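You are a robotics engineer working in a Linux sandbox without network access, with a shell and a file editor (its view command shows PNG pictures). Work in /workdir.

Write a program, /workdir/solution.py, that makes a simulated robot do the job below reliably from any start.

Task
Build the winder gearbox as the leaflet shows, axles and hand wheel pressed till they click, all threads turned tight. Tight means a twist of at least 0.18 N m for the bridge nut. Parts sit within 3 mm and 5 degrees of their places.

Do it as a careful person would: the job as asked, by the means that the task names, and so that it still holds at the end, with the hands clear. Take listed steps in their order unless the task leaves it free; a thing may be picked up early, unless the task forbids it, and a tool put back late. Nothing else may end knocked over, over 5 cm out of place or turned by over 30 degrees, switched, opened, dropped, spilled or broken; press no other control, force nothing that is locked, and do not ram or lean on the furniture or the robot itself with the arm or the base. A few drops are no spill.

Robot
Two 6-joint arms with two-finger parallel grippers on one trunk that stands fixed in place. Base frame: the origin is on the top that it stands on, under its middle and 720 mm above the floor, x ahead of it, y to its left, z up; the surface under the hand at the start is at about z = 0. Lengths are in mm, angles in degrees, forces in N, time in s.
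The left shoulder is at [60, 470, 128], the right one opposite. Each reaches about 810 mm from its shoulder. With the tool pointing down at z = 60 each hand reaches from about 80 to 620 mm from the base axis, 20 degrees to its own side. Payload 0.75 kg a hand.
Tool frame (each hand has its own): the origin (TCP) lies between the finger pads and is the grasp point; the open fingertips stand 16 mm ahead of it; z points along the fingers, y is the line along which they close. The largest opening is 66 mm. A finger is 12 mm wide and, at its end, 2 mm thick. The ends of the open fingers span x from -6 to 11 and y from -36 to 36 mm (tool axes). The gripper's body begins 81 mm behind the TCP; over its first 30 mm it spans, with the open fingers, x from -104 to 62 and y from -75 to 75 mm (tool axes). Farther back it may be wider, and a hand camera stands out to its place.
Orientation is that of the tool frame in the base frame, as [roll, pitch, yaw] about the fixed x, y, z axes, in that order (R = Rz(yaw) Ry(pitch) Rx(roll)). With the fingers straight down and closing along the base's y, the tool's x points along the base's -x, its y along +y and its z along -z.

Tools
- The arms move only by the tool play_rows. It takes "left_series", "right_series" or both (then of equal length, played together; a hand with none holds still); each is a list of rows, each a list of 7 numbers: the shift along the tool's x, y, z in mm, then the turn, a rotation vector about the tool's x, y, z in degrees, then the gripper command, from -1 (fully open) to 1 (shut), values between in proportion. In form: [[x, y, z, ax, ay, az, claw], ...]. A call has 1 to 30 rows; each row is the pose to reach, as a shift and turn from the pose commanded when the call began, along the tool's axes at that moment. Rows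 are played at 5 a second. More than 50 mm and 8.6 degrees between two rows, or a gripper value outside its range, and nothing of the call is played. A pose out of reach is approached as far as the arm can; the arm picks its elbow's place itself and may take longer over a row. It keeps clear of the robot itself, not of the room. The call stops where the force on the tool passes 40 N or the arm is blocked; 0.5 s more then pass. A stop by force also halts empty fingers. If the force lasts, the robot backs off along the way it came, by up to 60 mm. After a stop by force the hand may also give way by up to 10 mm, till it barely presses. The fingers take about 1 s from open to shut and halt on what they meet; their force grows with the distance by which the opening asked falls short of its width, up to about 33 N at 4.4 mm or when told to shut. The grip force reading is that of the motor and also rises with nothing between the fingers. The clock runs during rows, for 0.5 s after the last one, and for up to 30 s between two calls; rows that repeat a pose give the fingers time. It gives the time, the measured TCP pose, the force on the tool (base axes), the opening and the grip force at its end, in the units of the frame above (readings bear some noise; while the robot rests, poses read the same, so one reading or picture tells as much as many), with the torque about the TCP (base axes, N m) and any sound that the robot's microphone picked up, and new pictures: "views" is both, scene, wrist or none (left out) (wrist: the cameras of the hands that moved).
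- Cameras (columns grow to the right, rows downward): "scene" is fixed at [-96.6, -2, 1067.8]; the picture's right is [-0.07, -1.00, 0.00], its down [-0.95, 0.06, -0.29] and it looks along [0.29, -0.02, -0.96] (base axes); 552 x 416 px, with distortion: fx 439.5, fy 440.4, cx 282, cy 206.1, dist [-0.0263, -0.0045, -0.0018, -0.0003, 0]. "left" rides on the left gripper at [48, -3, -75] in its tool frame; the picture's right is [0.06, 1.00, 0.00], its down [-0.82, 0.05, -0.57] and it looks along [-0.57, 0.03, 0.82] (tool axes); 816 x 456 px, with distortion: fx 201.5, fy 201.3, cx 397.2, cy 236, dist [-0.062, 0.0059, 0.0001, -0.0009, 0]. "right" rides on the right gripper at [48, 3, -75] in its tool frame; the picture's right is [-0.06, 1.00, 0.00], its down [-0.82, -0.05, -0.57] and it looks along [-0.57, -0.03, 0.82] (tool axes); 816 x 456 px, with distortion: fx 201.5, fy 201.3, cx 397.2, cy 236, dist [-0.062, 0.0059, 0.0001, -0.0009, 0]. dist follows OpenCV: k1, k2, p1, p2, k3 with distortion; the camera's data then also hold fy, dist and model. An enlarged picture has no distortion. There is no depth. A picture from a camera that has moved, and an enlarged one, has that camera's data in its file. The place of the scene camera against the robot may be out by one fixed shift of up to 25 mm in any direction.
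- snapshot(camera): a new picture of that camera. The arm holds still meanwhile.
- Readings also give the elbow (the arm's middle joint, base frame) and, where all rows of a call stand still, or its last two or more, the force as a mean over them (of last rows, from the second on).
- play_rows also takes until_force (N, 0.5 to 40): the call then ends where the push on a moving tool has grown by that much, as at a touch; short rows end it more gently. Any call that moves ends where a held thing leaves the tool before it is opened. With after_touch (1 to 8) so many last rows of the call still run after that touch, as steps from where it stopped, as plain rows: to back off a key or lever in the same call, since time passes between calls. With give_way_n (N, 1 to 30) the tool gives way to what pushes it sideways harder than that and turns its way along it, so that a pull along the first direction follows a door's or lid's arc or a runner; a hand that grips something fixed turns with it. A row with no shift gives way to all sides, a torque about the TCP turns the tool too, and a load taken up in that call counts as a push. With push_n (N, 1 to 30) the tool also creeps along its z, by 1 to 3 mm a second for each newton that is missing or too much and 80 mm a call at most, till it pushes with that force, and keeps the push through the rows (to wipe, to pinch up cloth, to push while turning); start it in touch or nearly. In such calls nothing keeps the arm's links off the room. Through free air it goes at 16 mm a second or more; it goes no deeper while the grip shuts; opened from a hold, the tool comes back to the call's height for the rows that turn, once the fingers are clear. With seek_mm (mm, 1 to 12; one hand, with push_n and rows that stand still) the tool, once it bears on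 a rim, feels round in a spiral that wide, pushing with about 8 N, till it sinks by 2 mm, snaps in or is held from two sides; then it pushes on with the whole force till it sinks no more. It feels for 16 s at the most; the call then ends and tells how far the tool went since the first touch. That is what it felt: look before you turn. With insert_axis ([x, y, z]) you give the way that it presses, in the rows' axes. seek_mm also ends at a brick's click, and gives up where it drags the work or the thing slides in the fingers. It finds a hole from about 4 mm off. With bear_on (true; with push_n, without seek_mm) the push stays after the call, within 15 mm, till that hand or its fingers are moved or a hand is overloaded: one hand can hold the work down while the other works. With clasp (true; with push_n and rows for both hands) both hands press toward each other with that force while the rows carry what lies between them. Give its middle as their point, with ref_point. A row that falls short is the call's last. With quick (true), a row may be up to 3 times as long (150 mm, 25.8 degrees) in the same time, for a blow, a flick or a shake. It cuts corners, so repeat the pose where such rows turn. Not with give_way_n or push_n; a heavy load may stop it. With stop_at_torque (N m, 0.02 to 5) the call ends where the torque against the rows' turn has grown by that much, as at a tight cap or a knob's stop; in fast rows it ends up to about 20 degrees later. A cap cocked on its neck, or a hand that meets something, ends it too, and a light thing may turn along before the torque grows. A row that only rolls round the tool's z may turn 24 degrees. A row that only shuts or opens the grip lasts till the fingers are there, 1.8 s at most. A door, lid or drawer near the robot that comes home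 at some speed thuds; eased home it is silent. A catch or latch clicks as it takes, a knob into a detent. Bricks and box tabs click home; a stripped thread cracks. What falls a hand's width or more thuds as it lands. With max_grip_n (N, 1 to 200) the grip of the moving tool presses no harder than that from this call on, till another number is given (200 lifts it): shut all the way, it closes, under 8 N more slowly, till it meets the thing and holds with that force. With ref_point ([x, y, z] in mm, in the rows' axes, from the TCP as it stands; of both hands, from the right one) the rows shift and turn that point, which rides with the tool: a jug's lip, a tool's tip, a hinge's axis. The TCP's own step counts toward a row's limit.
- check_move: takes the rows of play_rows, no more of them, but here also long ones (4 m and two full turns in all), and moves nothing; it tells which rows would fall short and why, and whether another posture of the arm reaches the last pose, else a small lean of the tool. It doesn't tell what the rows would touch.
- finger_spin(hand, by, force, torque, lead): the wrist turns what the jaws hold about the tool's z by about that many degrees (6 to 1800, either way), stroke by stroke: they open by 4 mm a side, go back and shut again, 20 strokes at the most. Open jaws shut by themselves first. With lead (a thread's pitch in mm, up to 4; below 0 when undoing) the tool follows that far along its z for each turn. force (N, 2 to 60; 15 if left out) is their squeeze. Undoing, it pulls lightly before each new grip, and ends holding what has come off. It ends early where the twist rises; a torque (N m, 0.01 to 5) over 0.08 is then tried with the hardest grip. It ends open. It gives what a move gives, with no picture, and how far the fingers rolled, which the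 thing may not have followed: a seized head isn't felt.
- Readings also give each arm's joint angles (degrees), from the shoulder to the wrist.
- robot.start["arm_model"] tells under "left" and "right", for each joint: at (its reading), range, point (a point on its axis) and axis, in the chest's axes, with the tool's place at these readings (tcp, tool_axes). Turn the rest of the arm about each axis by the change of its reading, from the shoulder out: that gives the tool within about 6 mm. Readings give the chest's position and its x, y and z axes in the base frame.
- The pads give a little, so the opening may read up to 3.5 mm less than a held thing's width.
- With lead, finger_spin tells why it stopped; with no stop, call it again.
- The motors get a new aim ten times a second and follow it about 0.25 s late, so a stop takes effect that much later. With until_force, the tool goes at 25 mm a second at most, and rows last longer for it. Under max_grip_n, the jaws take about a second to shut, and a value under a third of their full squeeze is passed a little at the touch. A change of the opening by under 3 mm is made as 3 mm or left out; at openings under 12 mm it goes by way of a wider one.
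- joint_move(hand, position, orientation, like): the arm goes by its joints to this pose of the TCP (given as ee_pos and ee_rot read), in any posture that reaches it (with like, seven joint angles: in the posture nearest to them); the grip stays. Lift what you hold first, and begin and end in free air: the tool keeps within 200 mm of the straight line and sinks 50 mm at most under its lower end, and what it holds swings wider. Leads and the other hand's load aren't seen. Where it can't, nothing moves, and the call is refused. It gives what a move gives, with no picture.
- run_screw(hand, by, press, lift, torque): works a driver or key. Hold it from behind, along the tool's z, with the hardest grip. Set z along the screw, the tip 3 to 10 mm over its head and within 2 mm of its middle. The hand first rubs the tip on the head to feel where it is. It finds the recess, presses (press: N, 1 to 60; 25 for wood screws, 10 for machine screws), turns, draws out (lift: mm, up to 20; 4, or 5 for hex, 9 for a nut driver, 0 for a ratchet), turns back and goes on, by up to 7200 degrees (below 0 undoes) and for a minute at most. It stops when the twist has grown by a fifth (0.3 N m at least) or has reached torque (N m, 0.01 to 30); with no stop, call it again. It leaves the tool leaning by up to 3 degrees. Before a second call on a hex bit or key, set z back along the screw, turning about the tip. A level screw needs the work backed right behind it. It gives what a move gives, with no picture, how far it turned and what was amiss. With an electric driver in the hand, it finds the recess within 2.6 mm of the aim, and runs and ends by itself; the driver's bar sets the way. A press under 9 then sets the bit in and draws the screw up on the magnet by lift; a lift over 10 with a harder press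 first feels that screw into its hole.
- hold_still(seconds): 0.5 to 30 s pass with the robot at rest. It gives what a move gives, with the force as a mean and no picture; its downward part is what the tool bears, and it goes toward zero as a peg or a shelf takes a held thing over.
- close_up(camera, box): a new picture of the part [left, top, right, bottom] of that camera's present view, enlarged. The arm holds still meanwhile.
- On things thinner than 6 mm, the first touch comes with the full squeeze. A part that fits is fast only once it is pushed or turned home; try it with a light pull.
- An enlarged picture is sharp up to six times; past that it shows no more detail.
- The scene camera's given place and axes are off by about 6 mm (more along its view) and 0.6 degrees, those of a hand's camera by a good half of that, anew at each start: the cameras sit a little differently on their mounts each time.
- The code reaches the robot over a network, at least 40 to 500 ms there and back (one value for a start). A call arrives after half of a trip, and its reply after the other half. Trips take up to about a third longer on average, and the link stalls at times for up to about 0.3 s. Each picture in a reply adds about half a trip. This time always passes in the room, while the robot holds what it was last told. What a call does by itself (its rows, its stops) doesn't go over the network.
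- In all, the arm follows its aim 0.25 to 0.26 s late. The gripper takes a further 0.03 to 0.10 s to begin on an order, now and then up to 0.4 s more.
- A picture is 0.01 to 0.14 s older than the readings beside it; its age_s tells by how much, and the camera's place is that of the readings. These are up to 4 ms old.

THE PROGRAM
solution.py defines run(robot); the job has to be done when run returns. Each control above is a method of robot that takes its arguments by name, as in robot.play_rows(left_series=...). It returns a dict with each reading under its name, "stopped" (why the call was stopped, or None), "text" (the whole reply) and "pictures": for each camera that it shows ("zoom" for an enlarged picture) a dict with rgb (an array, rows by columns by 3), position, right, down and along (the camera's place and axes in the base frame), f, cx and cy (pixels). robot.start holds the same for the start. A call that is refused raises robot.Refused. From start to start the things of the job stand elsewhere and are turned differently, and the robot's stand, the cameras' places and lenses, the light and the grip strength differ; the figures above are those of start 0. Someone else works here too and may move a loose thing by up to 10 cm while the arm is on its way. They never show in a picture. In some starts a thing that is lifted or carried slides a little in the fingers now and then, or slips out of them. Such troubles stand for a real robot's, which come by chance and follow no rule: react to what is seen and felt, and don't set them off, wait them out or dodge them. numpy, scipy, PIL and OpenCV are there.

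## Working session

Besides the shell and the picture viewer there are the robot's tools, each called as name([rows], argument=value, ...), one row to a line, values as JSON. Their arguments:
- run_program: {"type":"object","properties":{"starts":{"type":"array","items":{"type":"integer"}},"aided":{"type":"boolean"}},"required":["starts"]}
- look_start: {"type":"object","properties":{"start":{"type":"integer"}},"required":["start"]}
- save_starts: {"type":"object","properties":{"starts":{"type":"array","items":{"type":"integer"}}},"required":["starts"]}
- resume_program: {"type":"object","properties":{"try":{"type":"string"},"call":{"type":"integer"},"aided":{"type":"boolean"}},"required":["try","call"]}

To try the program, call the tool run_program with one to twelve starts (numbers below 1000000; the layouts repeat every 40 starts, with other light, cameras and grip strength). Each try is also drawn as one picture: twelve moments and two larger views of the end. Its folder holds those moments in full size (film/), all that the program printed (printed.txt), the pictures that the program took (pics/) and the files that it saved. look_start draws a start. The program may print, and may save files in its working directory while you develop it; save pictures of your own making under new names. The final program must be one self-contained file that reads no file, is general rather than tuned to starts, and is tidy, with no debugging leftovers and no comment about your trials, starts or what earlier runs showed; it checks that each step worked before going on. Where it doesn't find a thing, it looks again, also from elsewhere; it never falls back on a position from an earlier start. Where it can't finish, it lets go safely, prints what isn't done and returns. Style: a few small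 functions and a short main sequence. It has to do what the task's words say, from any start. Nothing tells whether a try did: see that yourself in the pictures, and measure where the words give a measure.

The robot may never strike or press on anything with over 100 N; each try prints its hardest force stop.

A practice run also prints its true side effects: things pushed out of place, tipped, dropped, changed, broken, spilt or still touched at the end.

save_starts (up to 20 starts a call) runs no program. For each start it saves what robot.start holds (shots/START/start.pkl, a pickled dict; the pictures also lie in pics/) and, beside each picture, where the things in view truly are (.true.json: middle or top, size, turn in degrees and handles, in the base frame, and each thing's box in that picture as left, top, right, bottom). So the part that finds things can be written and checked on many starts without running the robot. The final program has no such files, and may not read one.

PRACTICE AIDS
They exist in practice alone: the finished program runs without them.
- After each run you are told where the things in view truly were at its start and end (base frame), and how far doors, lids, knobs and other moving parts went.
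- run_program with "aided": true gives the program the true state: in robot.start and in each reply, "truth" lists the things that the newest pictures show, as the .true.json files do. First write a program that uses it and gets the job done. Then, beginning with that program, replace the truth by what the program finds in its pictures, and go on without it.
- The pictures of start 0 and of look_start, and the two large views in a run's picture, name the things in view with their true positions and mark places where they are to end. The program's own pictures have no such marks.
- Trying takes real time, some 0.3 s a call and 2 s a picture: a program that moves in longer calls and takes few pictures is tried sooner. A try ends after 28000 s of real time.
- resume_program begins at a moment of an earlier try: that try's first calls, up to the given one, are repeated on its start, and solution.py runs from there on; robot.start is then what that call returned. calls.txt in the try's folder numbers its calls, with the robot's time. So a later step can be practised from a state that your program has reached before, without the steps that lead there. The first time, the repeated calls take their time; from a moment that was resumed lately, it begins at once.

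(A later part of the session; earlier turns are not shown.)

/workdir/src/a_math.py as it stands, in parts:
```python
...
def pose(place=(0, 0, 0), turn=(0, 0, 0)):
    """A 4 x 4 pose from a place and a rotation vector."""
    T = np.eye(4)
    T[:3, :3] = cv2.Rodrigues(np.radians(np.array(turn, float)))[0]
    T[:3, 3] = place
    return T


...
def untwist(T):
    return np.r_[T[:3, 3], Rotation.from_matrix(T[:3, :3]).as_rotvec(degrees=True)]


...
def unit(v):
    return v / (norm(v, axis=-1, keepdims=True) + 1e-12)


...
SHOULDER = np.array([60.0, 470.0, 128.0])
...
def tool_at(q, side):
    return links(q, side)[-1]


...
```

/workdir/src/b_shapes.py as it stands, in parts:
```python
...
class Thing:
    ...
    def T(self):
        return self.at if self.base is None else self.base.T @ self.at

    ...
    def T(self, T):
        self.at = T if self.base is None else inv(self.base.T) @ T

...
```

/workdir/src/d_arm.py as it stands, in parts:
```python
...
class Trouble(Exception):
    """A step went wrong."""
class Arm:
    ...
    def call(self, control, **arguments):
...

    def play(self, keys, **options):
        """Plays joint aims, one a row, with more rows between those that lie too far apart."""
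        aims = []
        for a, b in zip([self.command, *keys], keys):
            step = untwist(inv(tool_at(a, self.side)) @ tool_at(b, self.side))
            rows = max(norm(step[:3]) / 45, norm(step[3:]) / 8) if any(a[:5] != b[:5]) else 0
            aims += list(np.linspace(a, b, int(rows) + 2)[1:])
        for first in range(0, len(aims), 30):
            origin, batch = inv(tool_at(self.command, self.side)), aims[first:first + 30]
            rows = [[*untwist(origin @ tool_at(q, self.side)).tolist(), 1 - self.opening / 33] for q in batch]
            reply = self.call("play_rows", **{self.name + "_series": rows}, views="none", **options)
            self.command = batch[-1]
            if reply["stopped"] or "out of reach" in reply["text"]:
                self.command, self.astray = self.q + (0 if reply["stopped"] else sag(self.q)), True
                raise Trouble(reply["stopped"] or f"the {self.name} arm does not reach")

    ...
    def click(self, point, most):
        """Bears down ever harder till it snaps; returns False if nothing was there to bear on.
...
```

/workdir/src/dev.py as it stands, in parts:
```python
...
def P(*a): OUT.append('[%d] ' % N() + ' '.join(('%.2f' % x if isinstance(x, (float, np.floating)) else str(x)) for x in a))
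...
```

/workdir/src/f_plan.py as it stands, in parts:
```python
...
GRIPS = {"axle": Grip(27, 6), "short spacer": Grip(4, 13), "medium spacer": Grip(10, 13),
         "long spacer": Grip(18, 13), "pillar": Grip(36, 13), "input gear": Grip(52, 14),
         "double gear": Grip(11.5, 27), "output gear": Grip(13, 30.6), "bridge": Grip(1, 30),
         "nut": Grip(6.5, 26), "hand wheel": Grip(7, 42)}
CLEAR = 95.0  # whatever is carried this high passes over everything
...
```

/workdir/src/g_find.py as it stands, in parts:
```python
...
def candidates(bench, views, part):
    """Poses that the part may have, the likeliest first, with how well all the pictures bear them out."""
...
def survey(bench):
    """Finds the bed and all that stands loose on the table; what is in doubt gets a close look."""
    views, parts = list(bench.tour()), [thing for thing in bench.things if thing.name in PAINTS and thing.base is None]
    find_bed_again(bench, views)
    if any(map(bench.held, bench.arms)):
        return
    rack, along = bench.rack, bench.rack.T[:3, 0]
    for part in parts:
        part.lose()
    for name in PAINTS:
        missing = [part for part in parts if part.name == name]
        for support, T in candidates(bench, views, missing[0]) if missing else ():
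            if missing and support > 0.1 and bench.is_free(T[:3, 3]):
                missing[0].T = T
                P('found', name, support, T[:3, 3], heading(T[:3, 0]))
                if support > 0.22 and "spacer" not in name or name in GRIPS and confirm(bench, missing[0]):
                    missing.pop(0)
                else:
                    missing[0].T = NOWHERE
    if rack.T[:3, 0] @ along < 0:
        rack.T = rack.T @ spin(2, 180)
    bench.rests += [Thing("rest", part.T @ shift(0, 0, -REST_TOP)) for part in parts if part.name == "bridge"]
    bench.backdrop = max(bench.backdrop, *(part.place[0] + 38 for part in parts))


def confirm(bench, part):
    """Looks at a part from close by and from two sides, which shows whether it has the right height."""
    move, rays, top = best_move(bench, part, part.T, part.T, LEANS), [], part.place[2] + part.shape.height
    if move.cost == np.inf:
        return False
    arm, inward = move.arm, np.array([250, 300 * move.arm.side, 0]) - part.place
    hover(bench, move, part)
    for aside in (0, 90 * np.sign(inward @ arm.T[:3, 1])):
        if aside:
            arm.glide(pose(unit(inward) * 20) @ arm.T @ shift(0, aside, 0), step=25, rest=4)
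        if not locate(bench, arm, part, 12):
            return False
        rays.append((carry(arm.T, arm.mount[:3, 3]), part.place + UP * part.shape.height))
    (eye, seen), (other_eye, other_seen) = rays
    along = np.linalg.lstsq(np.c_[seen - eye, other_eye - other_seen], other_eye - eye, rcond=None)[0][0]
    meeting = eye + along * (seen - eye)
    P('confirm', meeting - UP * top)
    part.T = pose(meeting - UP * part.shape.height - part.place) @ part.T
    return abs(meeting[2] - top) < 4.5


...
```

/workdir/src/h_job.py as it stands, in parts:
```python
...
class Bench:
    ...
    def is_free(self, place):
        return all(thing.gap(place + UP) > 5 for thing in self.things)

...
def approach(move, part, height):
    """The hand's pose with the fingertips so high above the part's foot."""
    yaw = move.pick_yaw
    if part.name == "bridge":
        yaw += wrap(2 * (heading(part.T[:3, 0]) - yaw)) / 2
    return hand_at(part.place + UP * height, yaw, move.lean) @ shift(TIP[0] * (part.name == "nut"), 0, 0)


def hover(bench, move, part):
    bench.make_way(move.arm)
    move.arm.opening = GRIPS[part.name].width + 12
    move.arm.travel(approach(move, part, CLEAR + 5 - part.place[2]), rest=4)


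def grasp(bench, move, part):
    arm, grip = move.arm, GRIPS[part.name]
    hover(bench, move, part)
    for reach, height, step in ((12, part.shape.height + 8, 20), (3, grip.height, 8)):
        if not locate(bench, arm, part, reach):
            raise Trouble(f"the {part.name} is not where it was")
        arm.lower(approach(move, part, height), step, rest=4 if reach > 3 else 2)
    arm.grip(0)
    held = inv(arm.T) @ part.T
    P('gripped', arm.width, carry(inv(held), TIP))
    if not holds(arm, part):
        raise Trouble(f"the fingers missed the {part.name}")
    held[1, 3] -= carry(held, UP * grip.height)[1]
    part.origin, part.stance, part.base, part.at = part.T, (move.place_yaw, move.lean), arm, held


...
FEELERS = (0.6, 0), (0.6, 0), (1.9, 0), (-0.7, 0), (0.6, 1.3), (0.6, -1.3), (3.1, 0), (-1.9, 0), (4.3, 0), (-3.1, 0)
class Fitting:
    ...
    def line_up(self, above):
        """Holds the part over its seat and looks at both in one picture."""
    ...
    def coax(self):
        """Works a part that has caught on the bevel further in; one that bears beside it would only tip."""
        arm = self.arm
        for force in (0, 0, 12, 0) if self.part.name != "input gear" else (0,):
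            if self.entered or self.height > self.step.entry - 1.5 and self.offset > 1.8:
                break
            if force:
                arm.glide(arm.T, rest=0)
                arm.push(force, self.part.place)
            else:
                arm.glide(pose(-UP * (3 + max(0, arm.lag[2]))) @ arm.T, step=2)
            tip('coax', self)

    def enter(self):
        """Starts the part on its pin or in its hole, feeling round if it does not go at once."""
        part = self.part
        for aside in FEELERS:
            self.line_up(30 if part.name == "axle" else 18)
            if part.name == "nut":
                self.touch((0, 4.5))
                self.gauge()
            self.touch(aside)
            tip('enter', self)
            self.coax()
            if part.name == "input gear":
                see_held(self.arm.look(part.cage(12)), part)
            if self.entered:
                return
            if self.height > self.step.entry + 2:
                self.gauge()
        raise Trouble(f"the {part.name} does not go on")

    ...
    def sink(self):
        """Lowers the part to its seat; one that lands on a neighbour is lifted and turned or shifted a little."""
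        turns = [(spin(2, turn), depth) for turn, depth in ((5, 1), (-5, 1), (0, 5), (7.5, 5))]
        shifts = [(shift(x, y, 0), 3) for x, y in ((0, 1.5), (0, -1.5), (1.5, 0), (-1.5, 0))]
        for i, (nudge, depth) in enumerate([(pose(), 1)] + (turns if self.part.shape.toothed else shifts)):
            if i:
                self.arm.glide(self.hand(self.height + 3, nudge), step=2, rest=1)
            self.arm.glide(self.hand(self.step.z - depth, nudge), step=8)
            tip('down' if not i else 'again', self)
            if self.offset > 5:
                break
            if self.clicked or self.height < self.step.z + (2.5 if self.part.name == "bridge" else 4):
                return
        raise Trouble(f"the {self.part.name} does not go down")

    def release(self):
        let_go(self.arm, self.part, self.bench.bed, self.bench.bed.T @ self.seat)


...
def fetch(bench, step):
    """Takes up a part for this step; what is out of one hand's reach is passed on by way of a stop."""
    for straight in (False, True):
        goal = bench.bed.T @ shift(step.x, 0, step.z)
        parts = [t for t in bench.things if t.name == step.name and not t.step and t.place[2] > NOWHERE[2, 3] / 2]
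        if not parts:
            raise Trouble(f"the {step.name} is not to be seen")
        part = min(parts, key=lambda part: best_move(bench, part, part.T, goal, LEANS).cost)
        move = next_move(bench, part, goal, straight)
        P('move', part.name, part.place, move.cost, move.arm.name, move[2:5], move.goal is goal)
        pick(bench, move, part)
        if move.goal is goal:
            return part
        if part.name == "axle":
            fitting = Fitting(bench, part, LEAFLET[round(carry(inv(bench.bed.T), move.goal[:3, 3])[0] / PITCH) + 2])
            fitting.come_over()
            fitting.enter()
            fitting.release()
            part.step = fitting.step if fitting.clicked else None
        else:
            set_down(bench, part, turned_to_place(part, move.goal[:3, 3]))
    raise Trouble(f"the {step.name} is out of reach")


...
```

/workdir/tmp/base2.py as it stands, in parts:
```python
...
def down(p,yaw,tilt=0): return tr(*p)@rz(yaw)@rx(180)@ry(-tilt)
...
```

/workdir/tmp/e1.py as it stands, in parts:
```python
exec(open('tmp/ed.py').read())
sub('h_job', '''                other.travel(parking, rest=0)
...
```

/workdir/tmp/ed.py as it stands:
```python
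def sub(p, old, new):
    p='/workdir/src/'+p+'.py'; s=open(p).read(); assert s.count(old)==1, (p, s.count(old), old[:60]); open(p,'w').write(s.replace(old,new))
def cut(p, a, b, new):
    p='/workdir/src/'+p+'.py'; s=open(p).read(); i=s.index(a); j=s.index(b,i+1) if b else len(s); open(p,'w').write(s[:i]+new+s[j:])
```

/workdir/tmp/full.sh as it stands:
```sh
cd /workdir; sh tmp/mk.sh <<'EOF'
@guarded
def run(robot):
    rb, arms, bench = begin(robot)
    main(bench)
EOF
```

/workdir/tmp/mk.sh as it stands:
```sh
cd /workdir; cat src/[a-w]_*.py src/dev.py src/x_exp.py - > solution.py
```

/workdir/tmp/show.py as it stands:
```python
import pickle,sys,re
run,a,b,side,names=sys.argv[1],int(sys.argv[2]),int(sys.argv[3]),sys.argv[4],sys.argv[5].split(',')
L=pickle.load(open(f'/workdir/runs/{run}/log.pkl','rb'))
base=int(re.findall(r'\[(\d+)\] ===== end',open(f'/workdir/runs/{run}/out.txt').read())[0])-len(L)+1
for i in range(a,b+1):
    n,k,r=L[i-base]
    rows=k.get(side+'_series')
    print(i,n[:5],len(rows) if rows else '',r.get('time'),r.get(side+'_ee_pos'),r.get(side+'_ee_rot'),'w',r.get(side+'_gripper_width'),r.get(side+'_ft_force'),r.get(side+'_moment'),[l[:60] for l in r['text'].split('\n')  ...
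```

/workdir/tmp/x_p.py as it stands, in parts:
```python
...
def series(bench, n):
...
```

```bash
cd /workdir && python3 - <<'EOF'
exec(open('tmp/ed.py').read())
sub('d_arm','''    def play(self, keys, **options):''','''    def series(self, aims):
        """These joint aims as the rows of one call."""
        origin = inv(tool_at(self.command, self.side))
        return {self.name + "_series": [[*untwist(origin @ tool_at(q, self.side)).tolist(), 1 - self.opening / 33] for q in aims]}

    def reaches(self, poses):
        return "fall short" not in self.call("check_move", **self.series(map(self.aim, poses)))["text"]

    def play(self, keys, **options):''')
sub('d_arm','''        for first in range(0, len(aims), 30):
            origin, batch = inv(tool_at(self.command, self.side)), aims[first:first + 30]
            rows = [[*untwist(origin @ tool_at(q, self.side)).tolist(), 1 - self.opening / 33] for q in batch]
            reply = self.call("play_rows", **{self.name + "_series": rows}, views="none", **options)
''','''        for batch in (aims[i:i + 30] for i in range(0, len(aims), 30)):
            reply = self.call("play_rows", **self.series(batch), views="none", **options)
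''')
sub('h_job','''def grasp(bench, move, part):
    arm, grip = move.arm, GRIPS[part.name]
    hover(bench, move, part)
''','''def unhindered(move, part):
    """The move, with the hand turned a little if the arm's own foot would be in its way down."""
    inward = unit((SHOULDER * [1, move.arm.side, 0] - part.place) * [1, 1, 0])
    heights = np.linspace(CLEAR, GRIPS[part.name].height, 8)
    for margin, turn in product((6, 3, 0), (0, -15, 15, -30, 30)):
        turned = move._replace(pick_yaw=move.pick_yaw + turn)
        if move.arm.reaches(pose(margin * inward) @ approach(turned, part, height) for height in heights):
            P('unhindered', margin, turn)
            return turned
    return move


def grasp(bench, move, part):
    hover(bench, move, part)
    arm, grip, move = move.arm, GRIPS[part.name], unhindered(move, part)
''')
# axle guards
sub('h_job','''            if self.entered or self.height > self.step.entry - 1.5 and self.offset > 1.8:
''','''            if self.entered or self.offset > (1.8 if self.height > self.step.entry - 1.5 else 3):
''')
sub('h_job','''        for aside in FEELERS:
            self.line_up(30 if part.name == "axle" else 18)
''','''        for i, aside in enumerate(FEELERS):
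            self.line_up((30, 21, 38)[i % 3] if part.name == "axle" else 18)
''')
sub('h_job','''        if part.name == "axle":
            arm.click(part.place, 19)
''','''        if part.name == "axle":
            fitting.click()
''')
sub('h_job','''    def release(self):''','''    def click(self):
        """Pushes an axle home, as far as the fingers' hold allows."""
        borne = self.arm.click(self.part.place, 19)
        if not self.clicked and (self.offset > 3 or not borne):
            raise Trouble("the axle is not in its hole")

    def release(self):''')
sub('h_job','''            if self.offset > 5:
                break
''','''            if self.offset > (3 if self.part.name == "axle" else 5):
                break
''')
EOF
grep -n "def sink" -A18 src/h_job.py; grep -h "^\[[0-9]*\] \(enter\|coax\)" runs/083*/out.txt | wc -l; cat tmp/t111.py
```

```text
286:    def sink(self):
287-        """Lowers the part to its seat; one that lands on a neighbour is lifted and turned or shifted a little."""
288-        turns = [(spin(2, turn), depth) for turn, depth in ((5, 1), (-5, 1), (0, 5), (7.5, 5))]
289-        shifts = [(shift(x, y, 0), 3) for x, y in ((0, 1.5), (0, -1.5), (1.5, 0), (-1.5, 0))]
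290-        for i, (nudge, depth) in enumerate([(pose(), 1)] + (turns if self.part.shape.toothed else shifts)):
291-            if i:
292-                self.arm.glide(self.hand(self.height + 3, nudge), step=2, rest=1)
293-            self.arm.glide(self.hand(self.step.z - depth, nudge), step=8)
294-            tip('down' if not i else 'again', self)
295-            if self.offset > (3 if self.part.name == "axle" else 5):
296-                break
297-            if self.clicked or self.height < self.step.z + (2.5 if self.part.name == "bridge" else 4):
298-                return
299-        raise Trouble(f"the {self.part.name} does not go down")
300-
301-    def click(self):
302-        """Pushes an axle home, as far as the fingers' hold allows."""
303-        borne = self.arm.click(self.part.place, 19)
304-        if not self.clicked and (self.offset > 3 or not borne):
263
import re,glob,sys,collections
ENT={'axle':10,'short spacer':54,'medium spacer':54,'long spacer':54,'input gear':54,'pillar':62,'bridge':14,'nut':8}
stat=collections.defaultdict(lambda: collections.Counter())
for r in sorted(sum((glob.glob('runs/%s_start*'%a) for a in sys.argv[1:]),[])):
    step=None; cur=None; out=[]
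    for l in open(r+'/out.txt'):
        m=re.search(r"===== Step\(name='([^']*)', x=([-\d.]*), z=([\d.]*), entry=([\d.]*)",l)
        if m: step=(m.group(1),float(m.group(2)),float(m.group(4))-float(m.group(3)))
        m=re.match(r"\[(\d+)\] (enter|coax) \[([^\]]*)\]",l)
        if m and step:
            v=[float(x) for x in m.group(3).split()]
            if m.group(2)=='enter': cur=[step,int(m.group(1)),[]]; out.append(cur)
            cur[2].append((round((v[0]**2+v[1]**2)**.5,1),round(v[2]-step[2],1)))
    for step,n,seq in out:
        lim=-1.2 if step[0]=='nut' else -3.5
        k='direct' if seq[0][1]<lim else 'coaxed' if seq[-1][1]<lim else 'missed'
        stat[step[0]][k]+=1
        if k!='direct': print(r[5:],n,step[0],step[1],k,seq)
for k,v in stat.items(): print(k,dict(v))
```

```bash
cd /workdir && grep "^\[6[0-9][0-9]\]" runs/083_start14/out.txt | grep -v centre | sed -n 1,48p | cut -c1-200; python3 tmp/show.py 083_start14 617 636 right xx | cut -c1-200; grep -B8 "nut is not where" runs/083_start1[79]/out.txt | cut -c1-200;  grep "found nut" runs/083_start1[79]/out.txt
```

```text
[601] turned 1642.22 [-1.49 -0.06  1.43] [1.2, 2.2, -0.5] 0.13
[607] turned 1941.22 [-1.18  0.1   2.24] [1.1, 2.1, -0.5] 0.14
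[616] turned 2240.06 [-2.86  2.98  2.88] [-1.1, 0.0, -0.2] 0.16
[621] STOP stopped in row 8 (right hand): the torque grew by the amount asked; the commanded pose is now the measured one
[621] turned 2254.56 [-2.48 -6.29  3.02] [-0.7, 0.7, 0.1] -0.12
[634] STOP stopped in row 1 (right hand): the held thing left the tool; the commanded pose is now the measured one
[638]   fit see_bed 338 0.17 [-0.33  1.1   0.03 -0.12]
[638]   fit see_bed 351 0.56 [-0.17 -1.15 -0.12 -0.99]
[638]   bed 0.80
[638] seated 0.84
[638]   fit see_seated 57 0.70 [ 0.3   0.24  0.16 -0.06]
[638] TROUBLE stopped in row 1 (right hand): the held thing left the tool; the commanded pose is now the measured one
[666] found rack 0.64 [377.9 242.4   0. ] 86.70
[666] found hand wheel 0.42 [ 343.07 -327.75    0.  ] 0.00
[666] found nut 0.58 [268.72 202.91   0.  ] 7.50
[666] ===== tighten t 1270.00
[668]   fit locate 77 0.74 [ 0.1  -0.28  0.63  0.39]
[670]   fit locate 77 0.75 [-0.43  0.24  0.68 -0.82]
[672] gripped 25.10 [-3.63  2.    6.51]
[674] STOP stopped in row 9 (right hand): the torque grew by the amount asked; the commanded pose is now the measured one
[674] turned 2273.30 [-1.16 -0.19  2.92] [-0.1, -1.3, -1.6] -0.30
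[678] tight 2273.30 0.43 [0.15] [-1.17 -0.04  2.95]
[682]   fit see_bed 313 0.64 [ 0.01 -0.79  0.   -0.28]
[682]   bed 0.76
[682] seated 0.78
[682]   fit see_seated 77 0.65 [ 0.13 -0.42  0.14  0.07]
[682] ===== Step(name='nut', x=115.0, z=70, entry=78) t 1301.20
[682] move nut [268.72 202.91   0.  ] 0.01 left (0, 135, 120) True
[687]   fit locate 77 0.67 [-0.36  0.38  0.26  0.76]
[689]   fit locate 77 0.71 [0.33 0.49 0.46 0.39]
[691] gripped 24.70 [0.38 2.71 5.63]
[693] ===== held t 1319.60
[696]   fit see_held 77 0.69 [ 0.03 -0.03  0.03  0.46]
[696] held 0.69 0.65 [ 0.01 -0.02 -0.46] [ 0.47  0.02 -0.03]
[696]   fit see_bed 226 0.72 [0.07 0.08 0.05 0.18]
[696]   bed 0.89
617 play_ 3 1189.3 [212.5, -130.7, 92.3] [178.8, 2.2, 98.5] w 38.4 [-1.6, -0.9, -0.8] [0.17, 0.02, 0.08]  
618 play_ 1 1190.1 [212.5, -130.7, 92.4] [178.8, 2.2, 98.5] w 38.4 [0.2, 1.2, 0.8] [-0.06, 0.1, 0.13]  
619 play_ 14 1193.8 [213.5, -130.9, 92.3] [177.3, -0.2, 37.6] w 38.4 [-2.8, -2.9, 0.5] [-0.07, -0.04, -0.1]  
620 play_ 5 1195.8 [216.8, -133.6, 92.4] [176.9, -0.1, 37.3] w 23.9 [1.9, 1.1, 3.5] [-0.16, 0.06, -0.13]  
621 play_ 30 1199.3 [220.4, -133.2, 92.4] [177.2, -1.4, 22.6] w 22.0 [-0.7, 0.7, 0.1] [-0.27, -0.02, -0.12] ['stopped in row 8 (right hand): the torque grew by the amount'] 
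622 play_ 1 1200.1 [220.6, -133.2, 92.5] [177.2, -1.5, 22.1] w 21.7 [-0.3, -1.6, 0.9] [0.12, 0.03, 0.27]  
623 play_ 1 1201.0 [220.7, -133.3, 92.5] [177.2, -1.6, 21.5] w 21.7 [2.5, 1.7, 1.0] [-0.1, -0.08, 0.26]  
624 play_ 1 1201.9 [220.9, -133.4, 92.5] [177.2, -1.6, 20.9] w 21.3 [2.1, 1.3, -0.1] [0.01, -0.18, 0.36]  
625 play_ 1 1202.9 [221.1, -133.7, 92.5] [177.2, -1.7, 19.3] w 20.9 [0.2, -2.8, -0.8] [0.04, -0.13, 0.23]  
626 play_ 1 1203.8 [221.2, -133.8, 92.5] [177.2, -1.7, 18.6] w 20.5 [-0.1, -2.5, -1.0] [0.1, -0.12, 0.38]  
627 play_ 1 1204.6 [221.4, -133.9, 92.6] [177.2, -1.8, 17.9] w 20.5 [-0.2, -3.0, -1.3] [0.1, -0.17, 0.33]  
628 play_ 1 1205.5 [221.6, -134.0, 92.6] [177.2, -1.8, 16.6] w 20.1 [0.5, -2.8, 0.5] [0.07, -0.07, 0.33]  
629 play_ 1 1206.3 [222.3, -133.6, 92.7] [177.3, -1.8, 15.7] w 19.4 [0.6, -2.2, 0.3] [-0.15, -0.11, 0.37]  
630 play_ 1 1207.1 [222.5, -133.5, 92.7] [177.4, -1.9, 14.4] w 18.2 [-0.4, -6.5, 0.0] [0.13, -0.11, 0.33]  
631 play_ 1 1208.2 [222.8, -133.6, 92.8] [177.3, -2.0, 13.1] w 17.9 [2.5, -3.0, -0.7] [-0.04, -0.03, 0.25]  
632 play_ 1 1209.0 [222.6, -134.0, 92.8] [177.4, -2.1, 12.4] w 17.9 [0.7, -2.5, -0.7] [0.1, -0.04, 0.33]  
633 play_ 1 1209.8 [222.7, -134.1, 92.8] [177.4, -2.1, 11.7] w 17.9 [0.7, -3.0, -2.2] [0.01, -0.17, 0.37]  
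634 play_ 1 1211.3 [225.3, -135.5, 93.7] [177.2, -2.1, 9.5] w 0.0 [-0.1, -1.5, -1.6] [0.18, 0.02, -0.03] ['stopped in row 1 (right hand): the held thing left the tool;'] 
635 play_ 1 1212.2 [225.9, -135.3, 95.3] [177.3, -2.3, 9.6] w 0.0 [-0.4, -1.2, -5.8] [0.17, 0.05, 0.01]  
636 play_ 3 1213.6 [226.5, -134.9, 97.1] [177.5, -2.6, 9.6] w 12.2 [1.4, 2.0, -4.0] [-0.1, 0.11, 0.02]  
runs/083_start17/out.txt-[593] down [-0.25  0.48  0.62 -0.12 -0.34] F [5.8, 13.4, 1.2] w 29.20
runs/083_start17/out.txt-[597]   fit see_bed 652 0.65 [0.49 0.39 0.12 0.02]
runs/083_start17/out.txt-[597]   bed 0.84
runs/083_start17/out.txt-[597] seated 0.86
runs/083_start17/out.txt-[597] ===== Step(name='nut', x=-115.0, z=70, entry=78) t 965.00
runs/083_start17/out.txt-[597] move nut [278.29 167.61   0.  ] 0.00 left (0, 120, 105) False
runs/083_start17/out.txt-[601]   fit locate 77 0.68 [-0.04  0.58  0.47 -0.69]
runs/083_start17/out.txt-[603]   fit locate 77 0.12 [-0.24  0.9  -0.04  0.43]
runs/083_start17/out.txt:[603] TROUBLE the nut is not where it was
--
runs/083_start19/out.txt-[572] down [ 0.18 -0.44 -0.05  0.06  0.11] F [5.6, 11.0, 0.2] w 29.40
runs/083_start19/out.txt-[576]   fit see_bed 620 0.79 [ 0.16 -0.12  0.07 -0.08]
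runs/083_start19/out.txt-[576]   bed 0.83
runs/083_start19/out.txt-[576] seated 0.86
runs/083_start19/out.txt-[576] ===== Step(name='nut', x=-115.0, z=70, entry=78) t 1198.20
runs/083_start19/out.txt-[576] move nut [269.23 447.41   0.  ] 0.00 left (0, 180, 120) True
runs/083_start19/out.txt-[580]   fit locate 77 0.76 [ 0.19  0.37  0.31 -0.57]
runs/083_start19/out.txt-[582]   fit locate 77 0.06 [ 0.02 -0.12  0.01  0.01]
runs/083_start19/out.txt:[582] TROUBLE the nut is not where it was
runs/083_start17/out.txt:[57] found nut 0.59 [396.77 451.64   0.  ] 0.00
runs/083_start17/out.txt:[57] found nut 0.53 [278.29 167.61   0.  ] 22.50
runs/083_start17/out.txt:[628] found nut 0.48 [395.69 451.21   0.  ] 0.00
runs/083_start17/out.txt:[628] found nut 0.46 [341.57 136.57   0.  ] 22.50
runs/083_start19/out.txt:[58] found nut 0.60 [365.18 154.43   0.  ] 0.00
runs/083_start19/out.txt:[58] found nut 0.40 [269.23 447.41   0.  ] 22.50
runs/083_start19/out.txt:[607] found nut 0.51 [328.59 479.56   0.  ] 22.50
runs/083_start19/out.txt:[607] found nut 0.40 [363.09 155.56   0.  ] 0.00
```

```bash
cd /workdir && python3 - <<'EOF'
exec(open('tmp/ed.py').read())
sub('g_find','''                if support > 0.22 and "spacer" not in name or name in GRIPS and confirm(bench, missing[0]):''','''                if score > 0.22 and "spacer" not in name or name in GRIPS and confirm(bench, missing[0]):''')
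sub('g_find','''        for support, T in candidates(bench, views, missing[0]) if missing else ():
            if missing and support > 0.1 and bench.is_free(T[:3, 3]):''','''        for score, T in candidates(bench, views, missing[0]) if missing else ():
            if missing and score > 0.1 and bench.is_free(T[:3, 3]):''')
sub('g_find',"P('found', name, support,","P('found', name, score,")
sub('g_find','''    if move.cost == np.inf:
        return False
    arm, inward''','''    if move.cost > 30:
        return False
    arm, inward''')
EOF
sh tmp/full.sh; python3 tmp/lint.py | grep -v "unused local"; cp -r src old/src_v11
```

```text
undefined top above
unused: ['os', 'run', 'say', 'snap', 'time', 'truths']
unused attrs: []
unknown attrs: ['__dict__', '_getframe', '_replace', 'as_euler', 'as_rotvec', 'bevel', 'co_name', 'cost', 'entry', 'f_code', 'foot', 'format_exc', 'goal', 'lean', 'lstsq', 'normal', 'pick_yaw', 'pincher', 'place_yaw', 'points', 'setter', 'solve', 'teeth', 'top', 'uv', 'write', 'x', 'z']
```

run_program(starts=[12,16,18,21,22,23,24,25,26,27,28,29], aided=true)

```text
start 12: the simulator could not run this start; take another

start 16: the simulator could not run this start; take another

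start 18: the program ran to its end; ended at 2448 s after 930 calls; force stops 0; side effects: none; picture: runs/086_start18/film.png
truly, at the start (base frame, mm): gearbox bed middle [303.0, 27.0, 39.0], turned -92.0 degrees; short spacer middle [335.0, 301.0, 4.0], turned -49.0 degrees; medium spacer middle [198.0, -78.0, 9.0], turned -108.0 degrees; long spacer middle [191.0, 337.0, 13.0], turned -134.0 degrees; input gear middle [295.0, -369.0, 34.0], turned -104.0 degrees; double gear middle [157.0, -155.0, 9.0], turned 90.0 degrees; double gear middle [201.0, -417.0, 9.0], turned 75.0 degrees; double gear middle [316.0, -196.0, 9.0], turned 100.0 degrees; output gear middle [367.0, -313.0, 10.0], turned -100.0 degrees; pillar middle [299.0, 263.0, 24.0], turned -34.0 degrees; pillar middle [225.0, 139.0, 24.0], turned 78.0 degrees; gearbox bridge middle [395.0, -11.0, 15.0], turned -87.0 degrees; gear axle middle [407.0, 343.0, 38.0], turned -90.0 degrees; gear axle middle [407.0, 305.0, 38.0], turned -90.0 degrees; gear axle middle [407.0, 267.0, 38.0], turned -90.0 degrees; gear axle middle [406.0, 229.0, 38.0], turned -90.0 degrees
truly, at the end (base frame, mm): gearbox bed middle [295.0, 30.0, 39.0], turned -89.0 degrees; short spacer middle [294.0, 30.0, 20.0], turned -135.0 degrees; medium spacer middle [295.0, -6.0, 25.0], turned -91.0 degrees; long spacer middle [296.0, -43.0, 29.0], turned -162.0 degrees; input gear middle [293.0, 103.0, 50.0], turned -51.0 degrees; double gear middle [294.0, 30.0, 33.0], turned 86.0 degrees; double gear middle [295.0, -6.0, 42.0], turned 122.0 degrees; double gear middle [294.0, 66.0, 25.0], turned 131.0 degrees; output gear middle [296.0, -43.0, 53.0], turned -90.0 degrees; pillar middle [296.0, -85.0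, 40.0], turned -46.0 degrees; pillar middle [293.0, 145.0, 40.0], turned 79.0 degrees; gearbox bridge middle [294.0, 29.0, 67.0], turned -89.0 degrees; gear axle middle [296.0, -43.0, 38.0], turned -104.0 degrees; gear axle middle [293.0, 103.0, 38.0], turned 16.0 degrees; gear axle middle [294.0, 66.0, 38.0], turned 94.0 degrees; gear axle middle [295.0, -6.0, 38.0], turned 106.0 degrees
Setback: the nut is not where it was
Setback: stopped in row 1 (left hand): the held thing left the tool; the commanded pose is now the measured one
The gearbox is built.

start 21: the program ran to its end; ended at 3082 s after 1073 calls; force stops 0; side effects: none; picture: runs/086_start21/film.png
truly, at the start (base frame, mm): gearbox bed middle [167.0, -171.0, 39.0], turned -148.0 degrees; short spacer middle [396.0, 47.0, 4.0], turned 163.0 degrees; medium spacer middle [243.0, -27.0, 9.0], turned 172.0 degrees; long spacer middle [312.0, 97.0, 13.0], turned -64.0 degrees; input gear middle [246.0, -400.0, 34.0], turned 83.0 degrees; double gear middle [353.0, -281.0, 9.0], turned -88.0 degrees; double gear middle [223.0, -485.0, 9.0], turned -8.0 degrees; double gear middle [349.0, -352.0, 9.0], turned -100.0 degrees; output gear middle [167.0, -324.0, 10.0], turned -140.0 degrees; pillar middle [217.0, 229.0, 24.0], turned -2.0 degrees; pillar middle [183.0, 63.0, 24.0], turned -133.0 degrees; gearbox bridge middle [400.0, -110.0, 15.0], turned -90.0 degrees; gear axle middle [404.0, 250.0, 38.0], turned -98.0 degrees; gear axle middle [399.0, 212.0, 38.0], turned -98.0 degrees; gear axle middle [394.0, 174.0, 38.0], turned -98.0 degrees; gear axle middle [389.0, 137.0, 38.0], turned -98.0 degrees
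truly, at the end (base frame, mm): gearbox bed middle [167.0, -174.0, 39.0], turned -149.0 degrees; short spacer middle [167.0, -174.0, 20.0], turned -137.0 degrees; medium spacer middle [136.0, -193.0, 25.0], turned 119.0 degrees; long spacer middle [104.0, -212.0, 29.0], turned -107.0 degrees; input gear middle [229.0, -136.0, 50.0], turned 128.0 degrees; double gear middle [198.0, -155.0, 25.0], turned -107.0 degrees; double gear middle [136.0, -193.0, 42.0], turned 139.0 degrees; double gear middle [167.0, -174.0, 33.0], turned -94.0 degrees; output gear middle [104.0, -212.0, 53.0], turned -143.0 degrees; pillar middle [68.0, -234.0, 40.0], turned -62.0 degrees; pillar middle [264.0, -114.0, 40.0], turned -150.0 degrees; gearbox bridge middle [166.0, -174.0, 67.0], turned -149.0 degrees; gear axle middle [198.0, -155.0, 38.0], turned -134.0 degrees; gear axle middle [167.0, -174.0, 38.0], turned 172.0 degrees; gear axle middle [104.0, -211.0, 38.0], turned -158.0 degrees; bridge nut middle [265.0, -114.0, 77.0], turned -159.0 degrees
Setback: the short spacer is not to be seen
Setback: the medium spacer is not where it was
The gearbox is built.

start 22: the program ran to its end; ended at 2921 s after 1274 calls; force stops 0; side effects: none; picture: runs/086_start22/film.png
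truly, at the start (base frame, mm): gearbox bed middle [277.0, 54.0, 39.0], turned -72.0 degrees; short spacer middle [66.0, 174.0, 4.0], turned 150.0 degrees; medium spacer middle [318.0, 338.0, 9.0], turned -120.0 degrees; input gear middle [312.0, -256.0, 34.0], turned 116.0 degrees; double gear middle [400.0, -220.0, 9.0], turned -53.0 degrees; double gear middle [140.0, -356.0, 9.0], turned -152.0 degrees; double gear middle [238.0, -386.0, 9.0], turned 173.0 degrees; output gear middle [221.0, -211.0, 10.0], turned 80.0 degrees; pillar middle [314.0, 246.0, 24.0], turned 28.0 degrees; pillar middle [256.0, 251.0, 24.0], turned -135.0 degrees; gearbox bridge middle [398.0, -28.0, 15.0], turned -91.0 degrees; gear axle middle [405.0, 341.0, 38.0], turned -90.0 degrees; gear axle middle [405.0, 303.0, 38.0], turned -90.0 degrees; gear axle middle [405.0, 265.0, 38.0], turned -90.0 degrees; gear axle middle [405.0, 227.0, 38.0], turned -90.0 degrees; gear axle middle [405.0, 189.0, 38.0], turned -90.0 degrees
truly, at the end (base frame, mm): gearbox bed middle [278.0, 54.0, 39.0], turned -72.0 degrees; medium spacer middle [289.0, 20.0, 25.0], turned -165.0 degrees; long spacer middle [300.0, -15.0, 29.0], turned 60.0 degrees; input gear middle [255.0, 123.0, 50.0], turned 166.0 degrees; double gear middle [266.0, 89.0, 25.0], turned -12.0 degrees; double gear middle [289.0, 19.0, 42.0], turned 96.0 degrees; double gear middle [277.0, 54.0, 33.0], turned -134.0 degrees; output gear middle [300.0, -15.0, 53.0], turned 114.0 degrees; pillar middle [242.0, 163.0, 40.0], turned 13.0 degrees; pillar middle [313.0, -56.0, 40.0], turned -165.0 degrees; gearbox bridge middle [400.0, -28.0, 15.0], turned -92.0 degrees; gear axle middle [255.0, 124.0, 38.0], turned 32.0 degrees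; gear axle middle [267.0, 89.0, 38.0], turned 104.0 degrees; gear axle middle [278.0, 54.0, 38.0], turned -30.0 degrees; gear axle middle [289.0, 19.0, 38.0], turned 33.0 degrees; gear axle middle [300.0, -15.0, 38.0], turned 106.0 degrees
Setback: the double gear is not where it was
Setback: the bridge does not go on
Setback: the bridge does not go on
Setback: the bridge does not go on
Setback: the bridge does not go on
Setback: the bridge does not go on
Setback: the bridge does not go on
Not done: fitting the bridge, fitting the nut, fitting the nut, fitting the hand wheel, clicking every axle and the hand wheel home

start 23: the program ran to its end; ended at 2243 s after 841 calls; force stops 0; side effects: none; picture: runs/086_start23/film.png
truly, at the start (base frame, mm): gearbox bed middle [188.0, -72.0, 39.0], turned -140.0 degrees; short spacer middle [211.0, 290.0, 4.0], turned 1.0 degrees; medium spacer middle [291.0, 259.0, 9.0], turned -144.0 degrees; long spacer middle [112.0, 225.0, 13.0], turned 29.0 degrees; input gear middle [179.0, -368.0, 34.0], turned 121.0 degrees; double gear middle [199.0, -246.0, 9.0], turned -121.0 degrees; double gear middle [345.0, -453.0, 9.0], turned -142.0 degrees; double gear middle [367.0, -337.0, 9.0], turned 70.0 degrees; output gear middle [263.0, -451.0, 10.0], turned -173.0 degrees; pillar middle [175.0, 318.0, 24.0], turned 101.0 degrees; pillar middle [212.0, 99.0, 24.0], turned -51.0 degrees; gearbox bridge middle [389.0, -58.0, 15.0], turned -87.0 degrees; gear axle middle [379.0, 360.0, 38.0], turned -83.0 degrees; gear axle middle [384.0, 322.0, 38.0], turned -83.0 degrees; gear axle middle [388.0, 285.0, 38.0], turned -83.0 degrees; gear axle middle [393.0, 247.0, 38.0], turned -83.0 degrees
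truly, at the end (base frame, mm): gearbox bed middle [189.0, -75.0, 39.0], turned -137.0 degrees; short spacer middle [189.0, -75.0, 20.0], turned -86.0 degrees; medium spacer middle [162.0, -100.0, 25.0], turned 176.0 degrees; long spacer middle [135.0, -124.0, 29.0], turned 2.0 degrees; input gear middle [242.0, -25.0, 50.0], turned 140.0 degrees; double gear middle [216.0, -50.0, 25.0], turned -126.0 degrees; double gear middle [162.0, -99.0, 42.0], turned -119.0 degrees; double gear middle [189.0, -75.0, 33.0], turned 68.0 degrees; output gear middle [135.0, -124.0, 53.0], turned -116.0 degrees; pillar middle [273.0, 4.0, 40.0], turned 27.0 degrees; pillar middle [104.0, -153.0, 40.0], turned -84.0 degrees; gearbox bridge middle [188.0, -75.0, 67.0], turned -137.0 degrees; gear axle middle [135.0, -124.0, 38.0], turned -101.0 degrees; gear axle middle [162.0, -99.0, 38.0], turned -102.0 degrees; gear axle middle [189.0, -75.0, 38.0], turned -104.0 degrees; gear axle middle [242.0, -25.0, 38.0], turned -31.0 degrees
The gearbox is built.

start 24: the program ran to its end; ended at 3242 s after 1336 calls; force stops 0; side effects: none; picture: runs/086_start24/film.png
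truly, at the start (base frame, mm): gearbox bed middle [208.0, -175.0, 39.0], turned -100.0 degrees; short spacer middle [223.0, 193.0, 4.0], turned 129.0 degrees; medium spacer middle [98.0, -79.0, 9.0], turned 26.0 degrees; long spacer middle [309.0, 141.0, 13.0], turned 91.0 degrees; input gear middle [360.0, -408.0, 34.0], turned 45.0 degrees; double gear middle [201.0, -441.0, 9.0], turned 14.0 degrees; double gear middle [315.0, -318.0, 9.0], turned 13.0 degrees; double gear middle [179.0, -595.0, 9.0], turned -77.0 degrees; output gear middle [385.0, -589.0, 10.0], turned 132.0 degrees; pillar middle [300.0, 211.0, 24.0], turned 128.0 degrees; pillar middle [238.0, 99.0, 24.0], turned -142.0 degrees; gearbox bridge middle [389.0, -95.0, 15.0], turned -86.0 degrees; gear axle middle [386.0, 225.0, 38.0], turned -87.0 degrees; gear axle middle [388.0, 187.0, 38.0], turned -87.0 degrees; gear axle middle [390.0, 149.0, 38.0], turned -87.0 degrees; gear axle middle [391.0, 111.0, 38.0], turned -87.0 degrees
truly, at the end (base frame, mm): gearbox bed middle [196.0, -153.0, 39.0], turned -97.0 degrees; long spacer middle [187.0, -225.0, 29.0], turned 78.0 degrees; input gear middle [208.0, -83.0, 57.0], turned 79.0 degrees; double gear middle [191.0, -189.0, 42.0], turned 53.0 degrees; double gear middle [201.0, -117.0, 25.0], turned 44.0 degrees; double gear middle [196.0, -153.0, 33.0], turned -34.0 degrees; output gear middle [187.0, -225.0, 53.0], turned -23.0 degrees; pillar middle [210.0, -39.0, 40.0], turned 105.0 degrees; pillar middle [181.0, -267.0, 40.0], turned -149.0 degrees; gearbox bridge middle [195.0, -153.0, 67.0], turned -97.0 degrees; gear axle middle [191.0, -189.0, 38.0], turned -104.0 degrees; gear axle middle [196.0, -153.0, 38.0], turned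 -112.0 degrees; gear axle middle [201.0, -117.0, 38.0], turned -114.0 degrees; gear axle middle [211.0, -86.0, 46.0], turned -172.0 degrees; gear axle middle [187.0, -225.0, 38.0], turned -147.0 degrees; bridge nut middle [211.0, -39.0, 77.0], turned -174.0 degrees
Setback: the right arm does not reach
Setback: stopped in row 4 (left hand): the held thing left the tool; the commanded pose is now the measured one
Not done: clicking every axle and the hand wheel home, meshing the input gear

start 25: the program ran to its end; ended at 2166 s after 787 calls; force stops 0; side effects: none; picture: runs/086_start25/film.png
truly, at the start (base frame, mm): gearbox bed middle [253.0, 19.0, 39.0], turned -93.0 degrees; short spacer middle [294.0, 186.0, 4.0], turned -38.0 degrees; medium spacer middle [65.0, 119.0, 9.0], turned -168.0 degrees; long spacer middle [154.0, 227.0, 13.0], turned 71.0 degrees; input gear middle [351.0, -341.0, 34.0], turned 97.0 degrees; double gear middle [282.0, -183.0, 9.0], turned 113.0 degrees; double gear middle [93.0, -342.0, 9.0], turned -42.0 degrees; double gear middle [129.0, -100.0, 9.0], turned -153.0 degrees; output gear middle [201.0, -260.0, 10.0], turned 6.0 degrees; pillar middle [287.0, 461.0, 24.0], turned -37.0 degrees; pillar middle [226.0, 207.0, 24.0], turned 71.0 degrees; gearbox bridge middle [350.0, 40.0, 15.0], turned -90.0 degrees; gear axle middle [320.0, 399.0, 38.0], turned -94.0 degrees; gear axle middle [318.0, 361.0, 38.0], turned -94.0 degrees; gear axle middle [315.0, 323.0, 38.0], turned -94.0 degrees; gear axle middle [312.0, 285.0, 38.0], turned -94.0 degrees
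truly, at the end (base frame, mm): gearbox bed middle [250.0, 18.0, 39.0], turned -93.0 degrees; short spacer middle [250.0, 18.0, 20.0], turned -89.0 degrees; long spacer middle [247.0, -55.0, 29.0], turned 70.0 degrees; input gear middle [253.0, 91.0, 50.0], turned 126.0 degrees; double gear middle [250.0, 18.0, 33.0], turned 149.0 degrees; double gear middle [248.0, -18.0, 42.0], turned -33.0 degrees; double gear middle [252.0, 55.0, 25.0], turned -156.0 degrees; output gear middle [247.0, -54.0, 53.0], turned 12.0 degrees; pillar middle [245.0, -97.0, 40.0], turned -92.0 degrees; pillar middle [255.0, 133.0, 40.0], turned 74.0 degrees; gearbox bridge middle [250.0, 19.0, 67.0], turned -93.0 degrees; gear axle middle [254.0, 91.0, 38.0], turned -133.0 degrees; gear axle middle [252.0, 55.0, 38.0], turned -134.0 degrees; gear axle middle [250.0, 18.0, 38.0], turned -125.0 degrees; gear axle middle [249.0, -18.0, 38.0], turned -127.0 degrees; gear axle middle [247.0, -54.0, 38.0], turned -93.0 degrees
The gearbox is built.

start 26: the program ran to its end; ended at 2430 s after 914 calls; force stops 0; side effects: none; picture: runs/086_start26/film.png
truly, at the start (base frame, mm): gearbox bed middle [255.0, -25.0, 39.0], turned 97.0 degrees; short spacer middle [106.0, 236.0, 4.0], turned 43.0 degrees; medium spacer middle [324.0, 185.0, 9.0], turned 53.0 degrees; long spacer middle [89.0, 281.0, 13.0], turned -66.0 degrees; input gear middle [218.0, -205.0, 34.0], turned 56.0 degrees; double gear middle [309.0, -216.0, 9.0], turned -40.0 degrees; double gear middle [368.0, -419.0, 9.0], turned 163.0 degrees; double gear middle [178.0, -346.0, 9.0], turned 175.0 degrees; output gear middle [290.0, -429.0, 10.0], turned -11.0 degrees; pillar middle [324.0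, 274.0, 24.0], turned -33.0 degrees; pillar middle [258.0, 140.0, 24.0], turned 16.0 degrees; gearbox bridge middle [358.0, 23.0, 15.0], turned -83.0 degrees; gear axle middle [372.0, 355.0, 38.0], turned -90.0 degrees; gear axle middle [372.0, 317.0, 38.0], turned -90.0 degrees; gear axle middle [372.0, 279.0, 38.0], turned -90.0 degrees; gear axle middle [372.0, 241.0, 38.0], turned -90.0 degrees
truly, at the end (base frame, mm): gearbox bed middle [253.0, -25.0, 39.0], turned 97.0 degrees; medium spacer middle [249.0, 11.0, 25.0], turned 6.0 degrees; input gear middle [262.0, -97.0, 50.0], turned 65.0 degrees; double gear middle [257.0, -61.0, 25.0], turned 8.0 degrees; double gear middle [249.0, 12.0, 42.0], turned -150.0 degrees; double gear middle [253.0, -25.0, 33.0], turned 111.0 degrees; output gear middle [245.0, 48.0, 53.0], turned 55.0 degrees; pillar middle [239.0, 90.0, 40.0], turned -80.0 degrees; pillar middle [266.0, -139.0, 40.0], turned -15.0 degrees; gearbox bridge middle [253.0, -24.0, 67.0], turned 97.0 degrees; gear axle middle [262.0, -97.0, 38.0], turned -135.0 degrees; gear axle middle [257.0, -61.0, 38.0], turned -105.0 degrees; gear axle middle [245.0, 48.0, 38.0], turned -16.0 degrees; gear axle middle [249.0, 11.0, 38.0], turned 19.0 degrees; gear axle middle [253.0, -25.0, 38.0], turned 91.0 degrees; bridge nut middle [267.0, -139.0, 77.0], turned 168.0 degrees
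Setback: the double gear is not where it was
Setback: stopped in row 3 (right hand): the held thing left the tool; the commanded pose is now the measured one
Setback: stopped in row 3 (left hand): the held thing left the tool; the commanded pose is now the measured one
The gearbox is built.

start 27: the simulator could not run this start; take another

start 28: the simulator could not run this start; take another

start 29: the program ran to its end; ended at 2338 s after 876 calls; force stops 0; side effects: none; picture: runs/086_start29/film.png
truly, at the start (base frame, mm): gearbox bed middle [284.0, -18.0, 39.0], turned -87.0 degrees; short spacer middle [365.0, 442.0, 4.0], turned -118.0 degrees; medium spacer middle [75.0, 158.0, 9.0], turned -109.0 degrees; long spacer middle [261.0, 264.0, 13.0], turned 130.0 degrees; input gear middle [380.0, -493.0, 34.0], turned -179.0 degrees; double gear middle [225.0, -214.0, 9.0], turned -150.0 degrees; double gear middle [234.0, -500.0, 9.0], turned -41.0 degrees; double gear middle [320.0, -362.0, 9.0], turned -7.0 degrees; output gear middle [330.0, -226.0, 10.0], turned -23.0 degrees; pillar middle [127.0, 43.0, 24.0], turned 65.0 degrees; pillar middle [188.0, 385.0, 24.0], turned 68.0 degrees; gearbox bridge middle [380.0, -39.0, 15.0], turned -92.0 degrees; gear axle middle [367.0, 321.0, 38.0], turned -98.0 degrees; gear axle middle [362.0, 283.0, 38.0], turned -98.0 degrees; gear axle middle [356.0, 246.0, 38.0], turned -98.0 degrees; gear axle middle [351.0, 208.0, 38.0], turned -98.0 degrees
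truly, at the end (base frame, mm): gearbox bed middle [284.0, -17.0, 39.0], turned -87.0 degrees; short spacer middle [284.0, -18.0, 20.0], turned -30.0 degrees; long spacer middle [288.0, -90.0, 29.0], turned 100.0 degrees; input gear middle [279.0, 55.0, 50.0], turned -68.0 degrees; double gear middle [282.0, 19.0, 25.0], turned -127.0 degrees; double gear middle [286.0, -54.0, 42.0], turned 61.0 degrees; double gear middle [284.0, -17.0, 33.0], turned 38.0 degrees; output gear middle [288.0, -90.0, 53.0], turned 4.0 degrees; pillar middle [290.0, -132.0, 40.0], turned 89.0 degrees; pillar middle [277.0, 97.0, 40.0], turned 34.0 degrees; gearbox bridge middle [283.0, -17.0, 67.0], turned -87.0 degrees; gear axle middle [288.0, -90.0, 38.0], turned -123.0 degrees; gear axle middle [286.0, -54.0, 38.0], turned -102.0 degrees; gear axle middle [280.0, 55.0, 38.0], turned -94.0 degrees; gear axle middle [282.0, 19.0, 38.0], turned -114.0 degrees; gear axle middle [284.0, -17.0, 38.0], turned -121.0 degrees
Setback: the short spacer is not to be seen
Setback: the double gear is not where it was
The gearbox is built.
```

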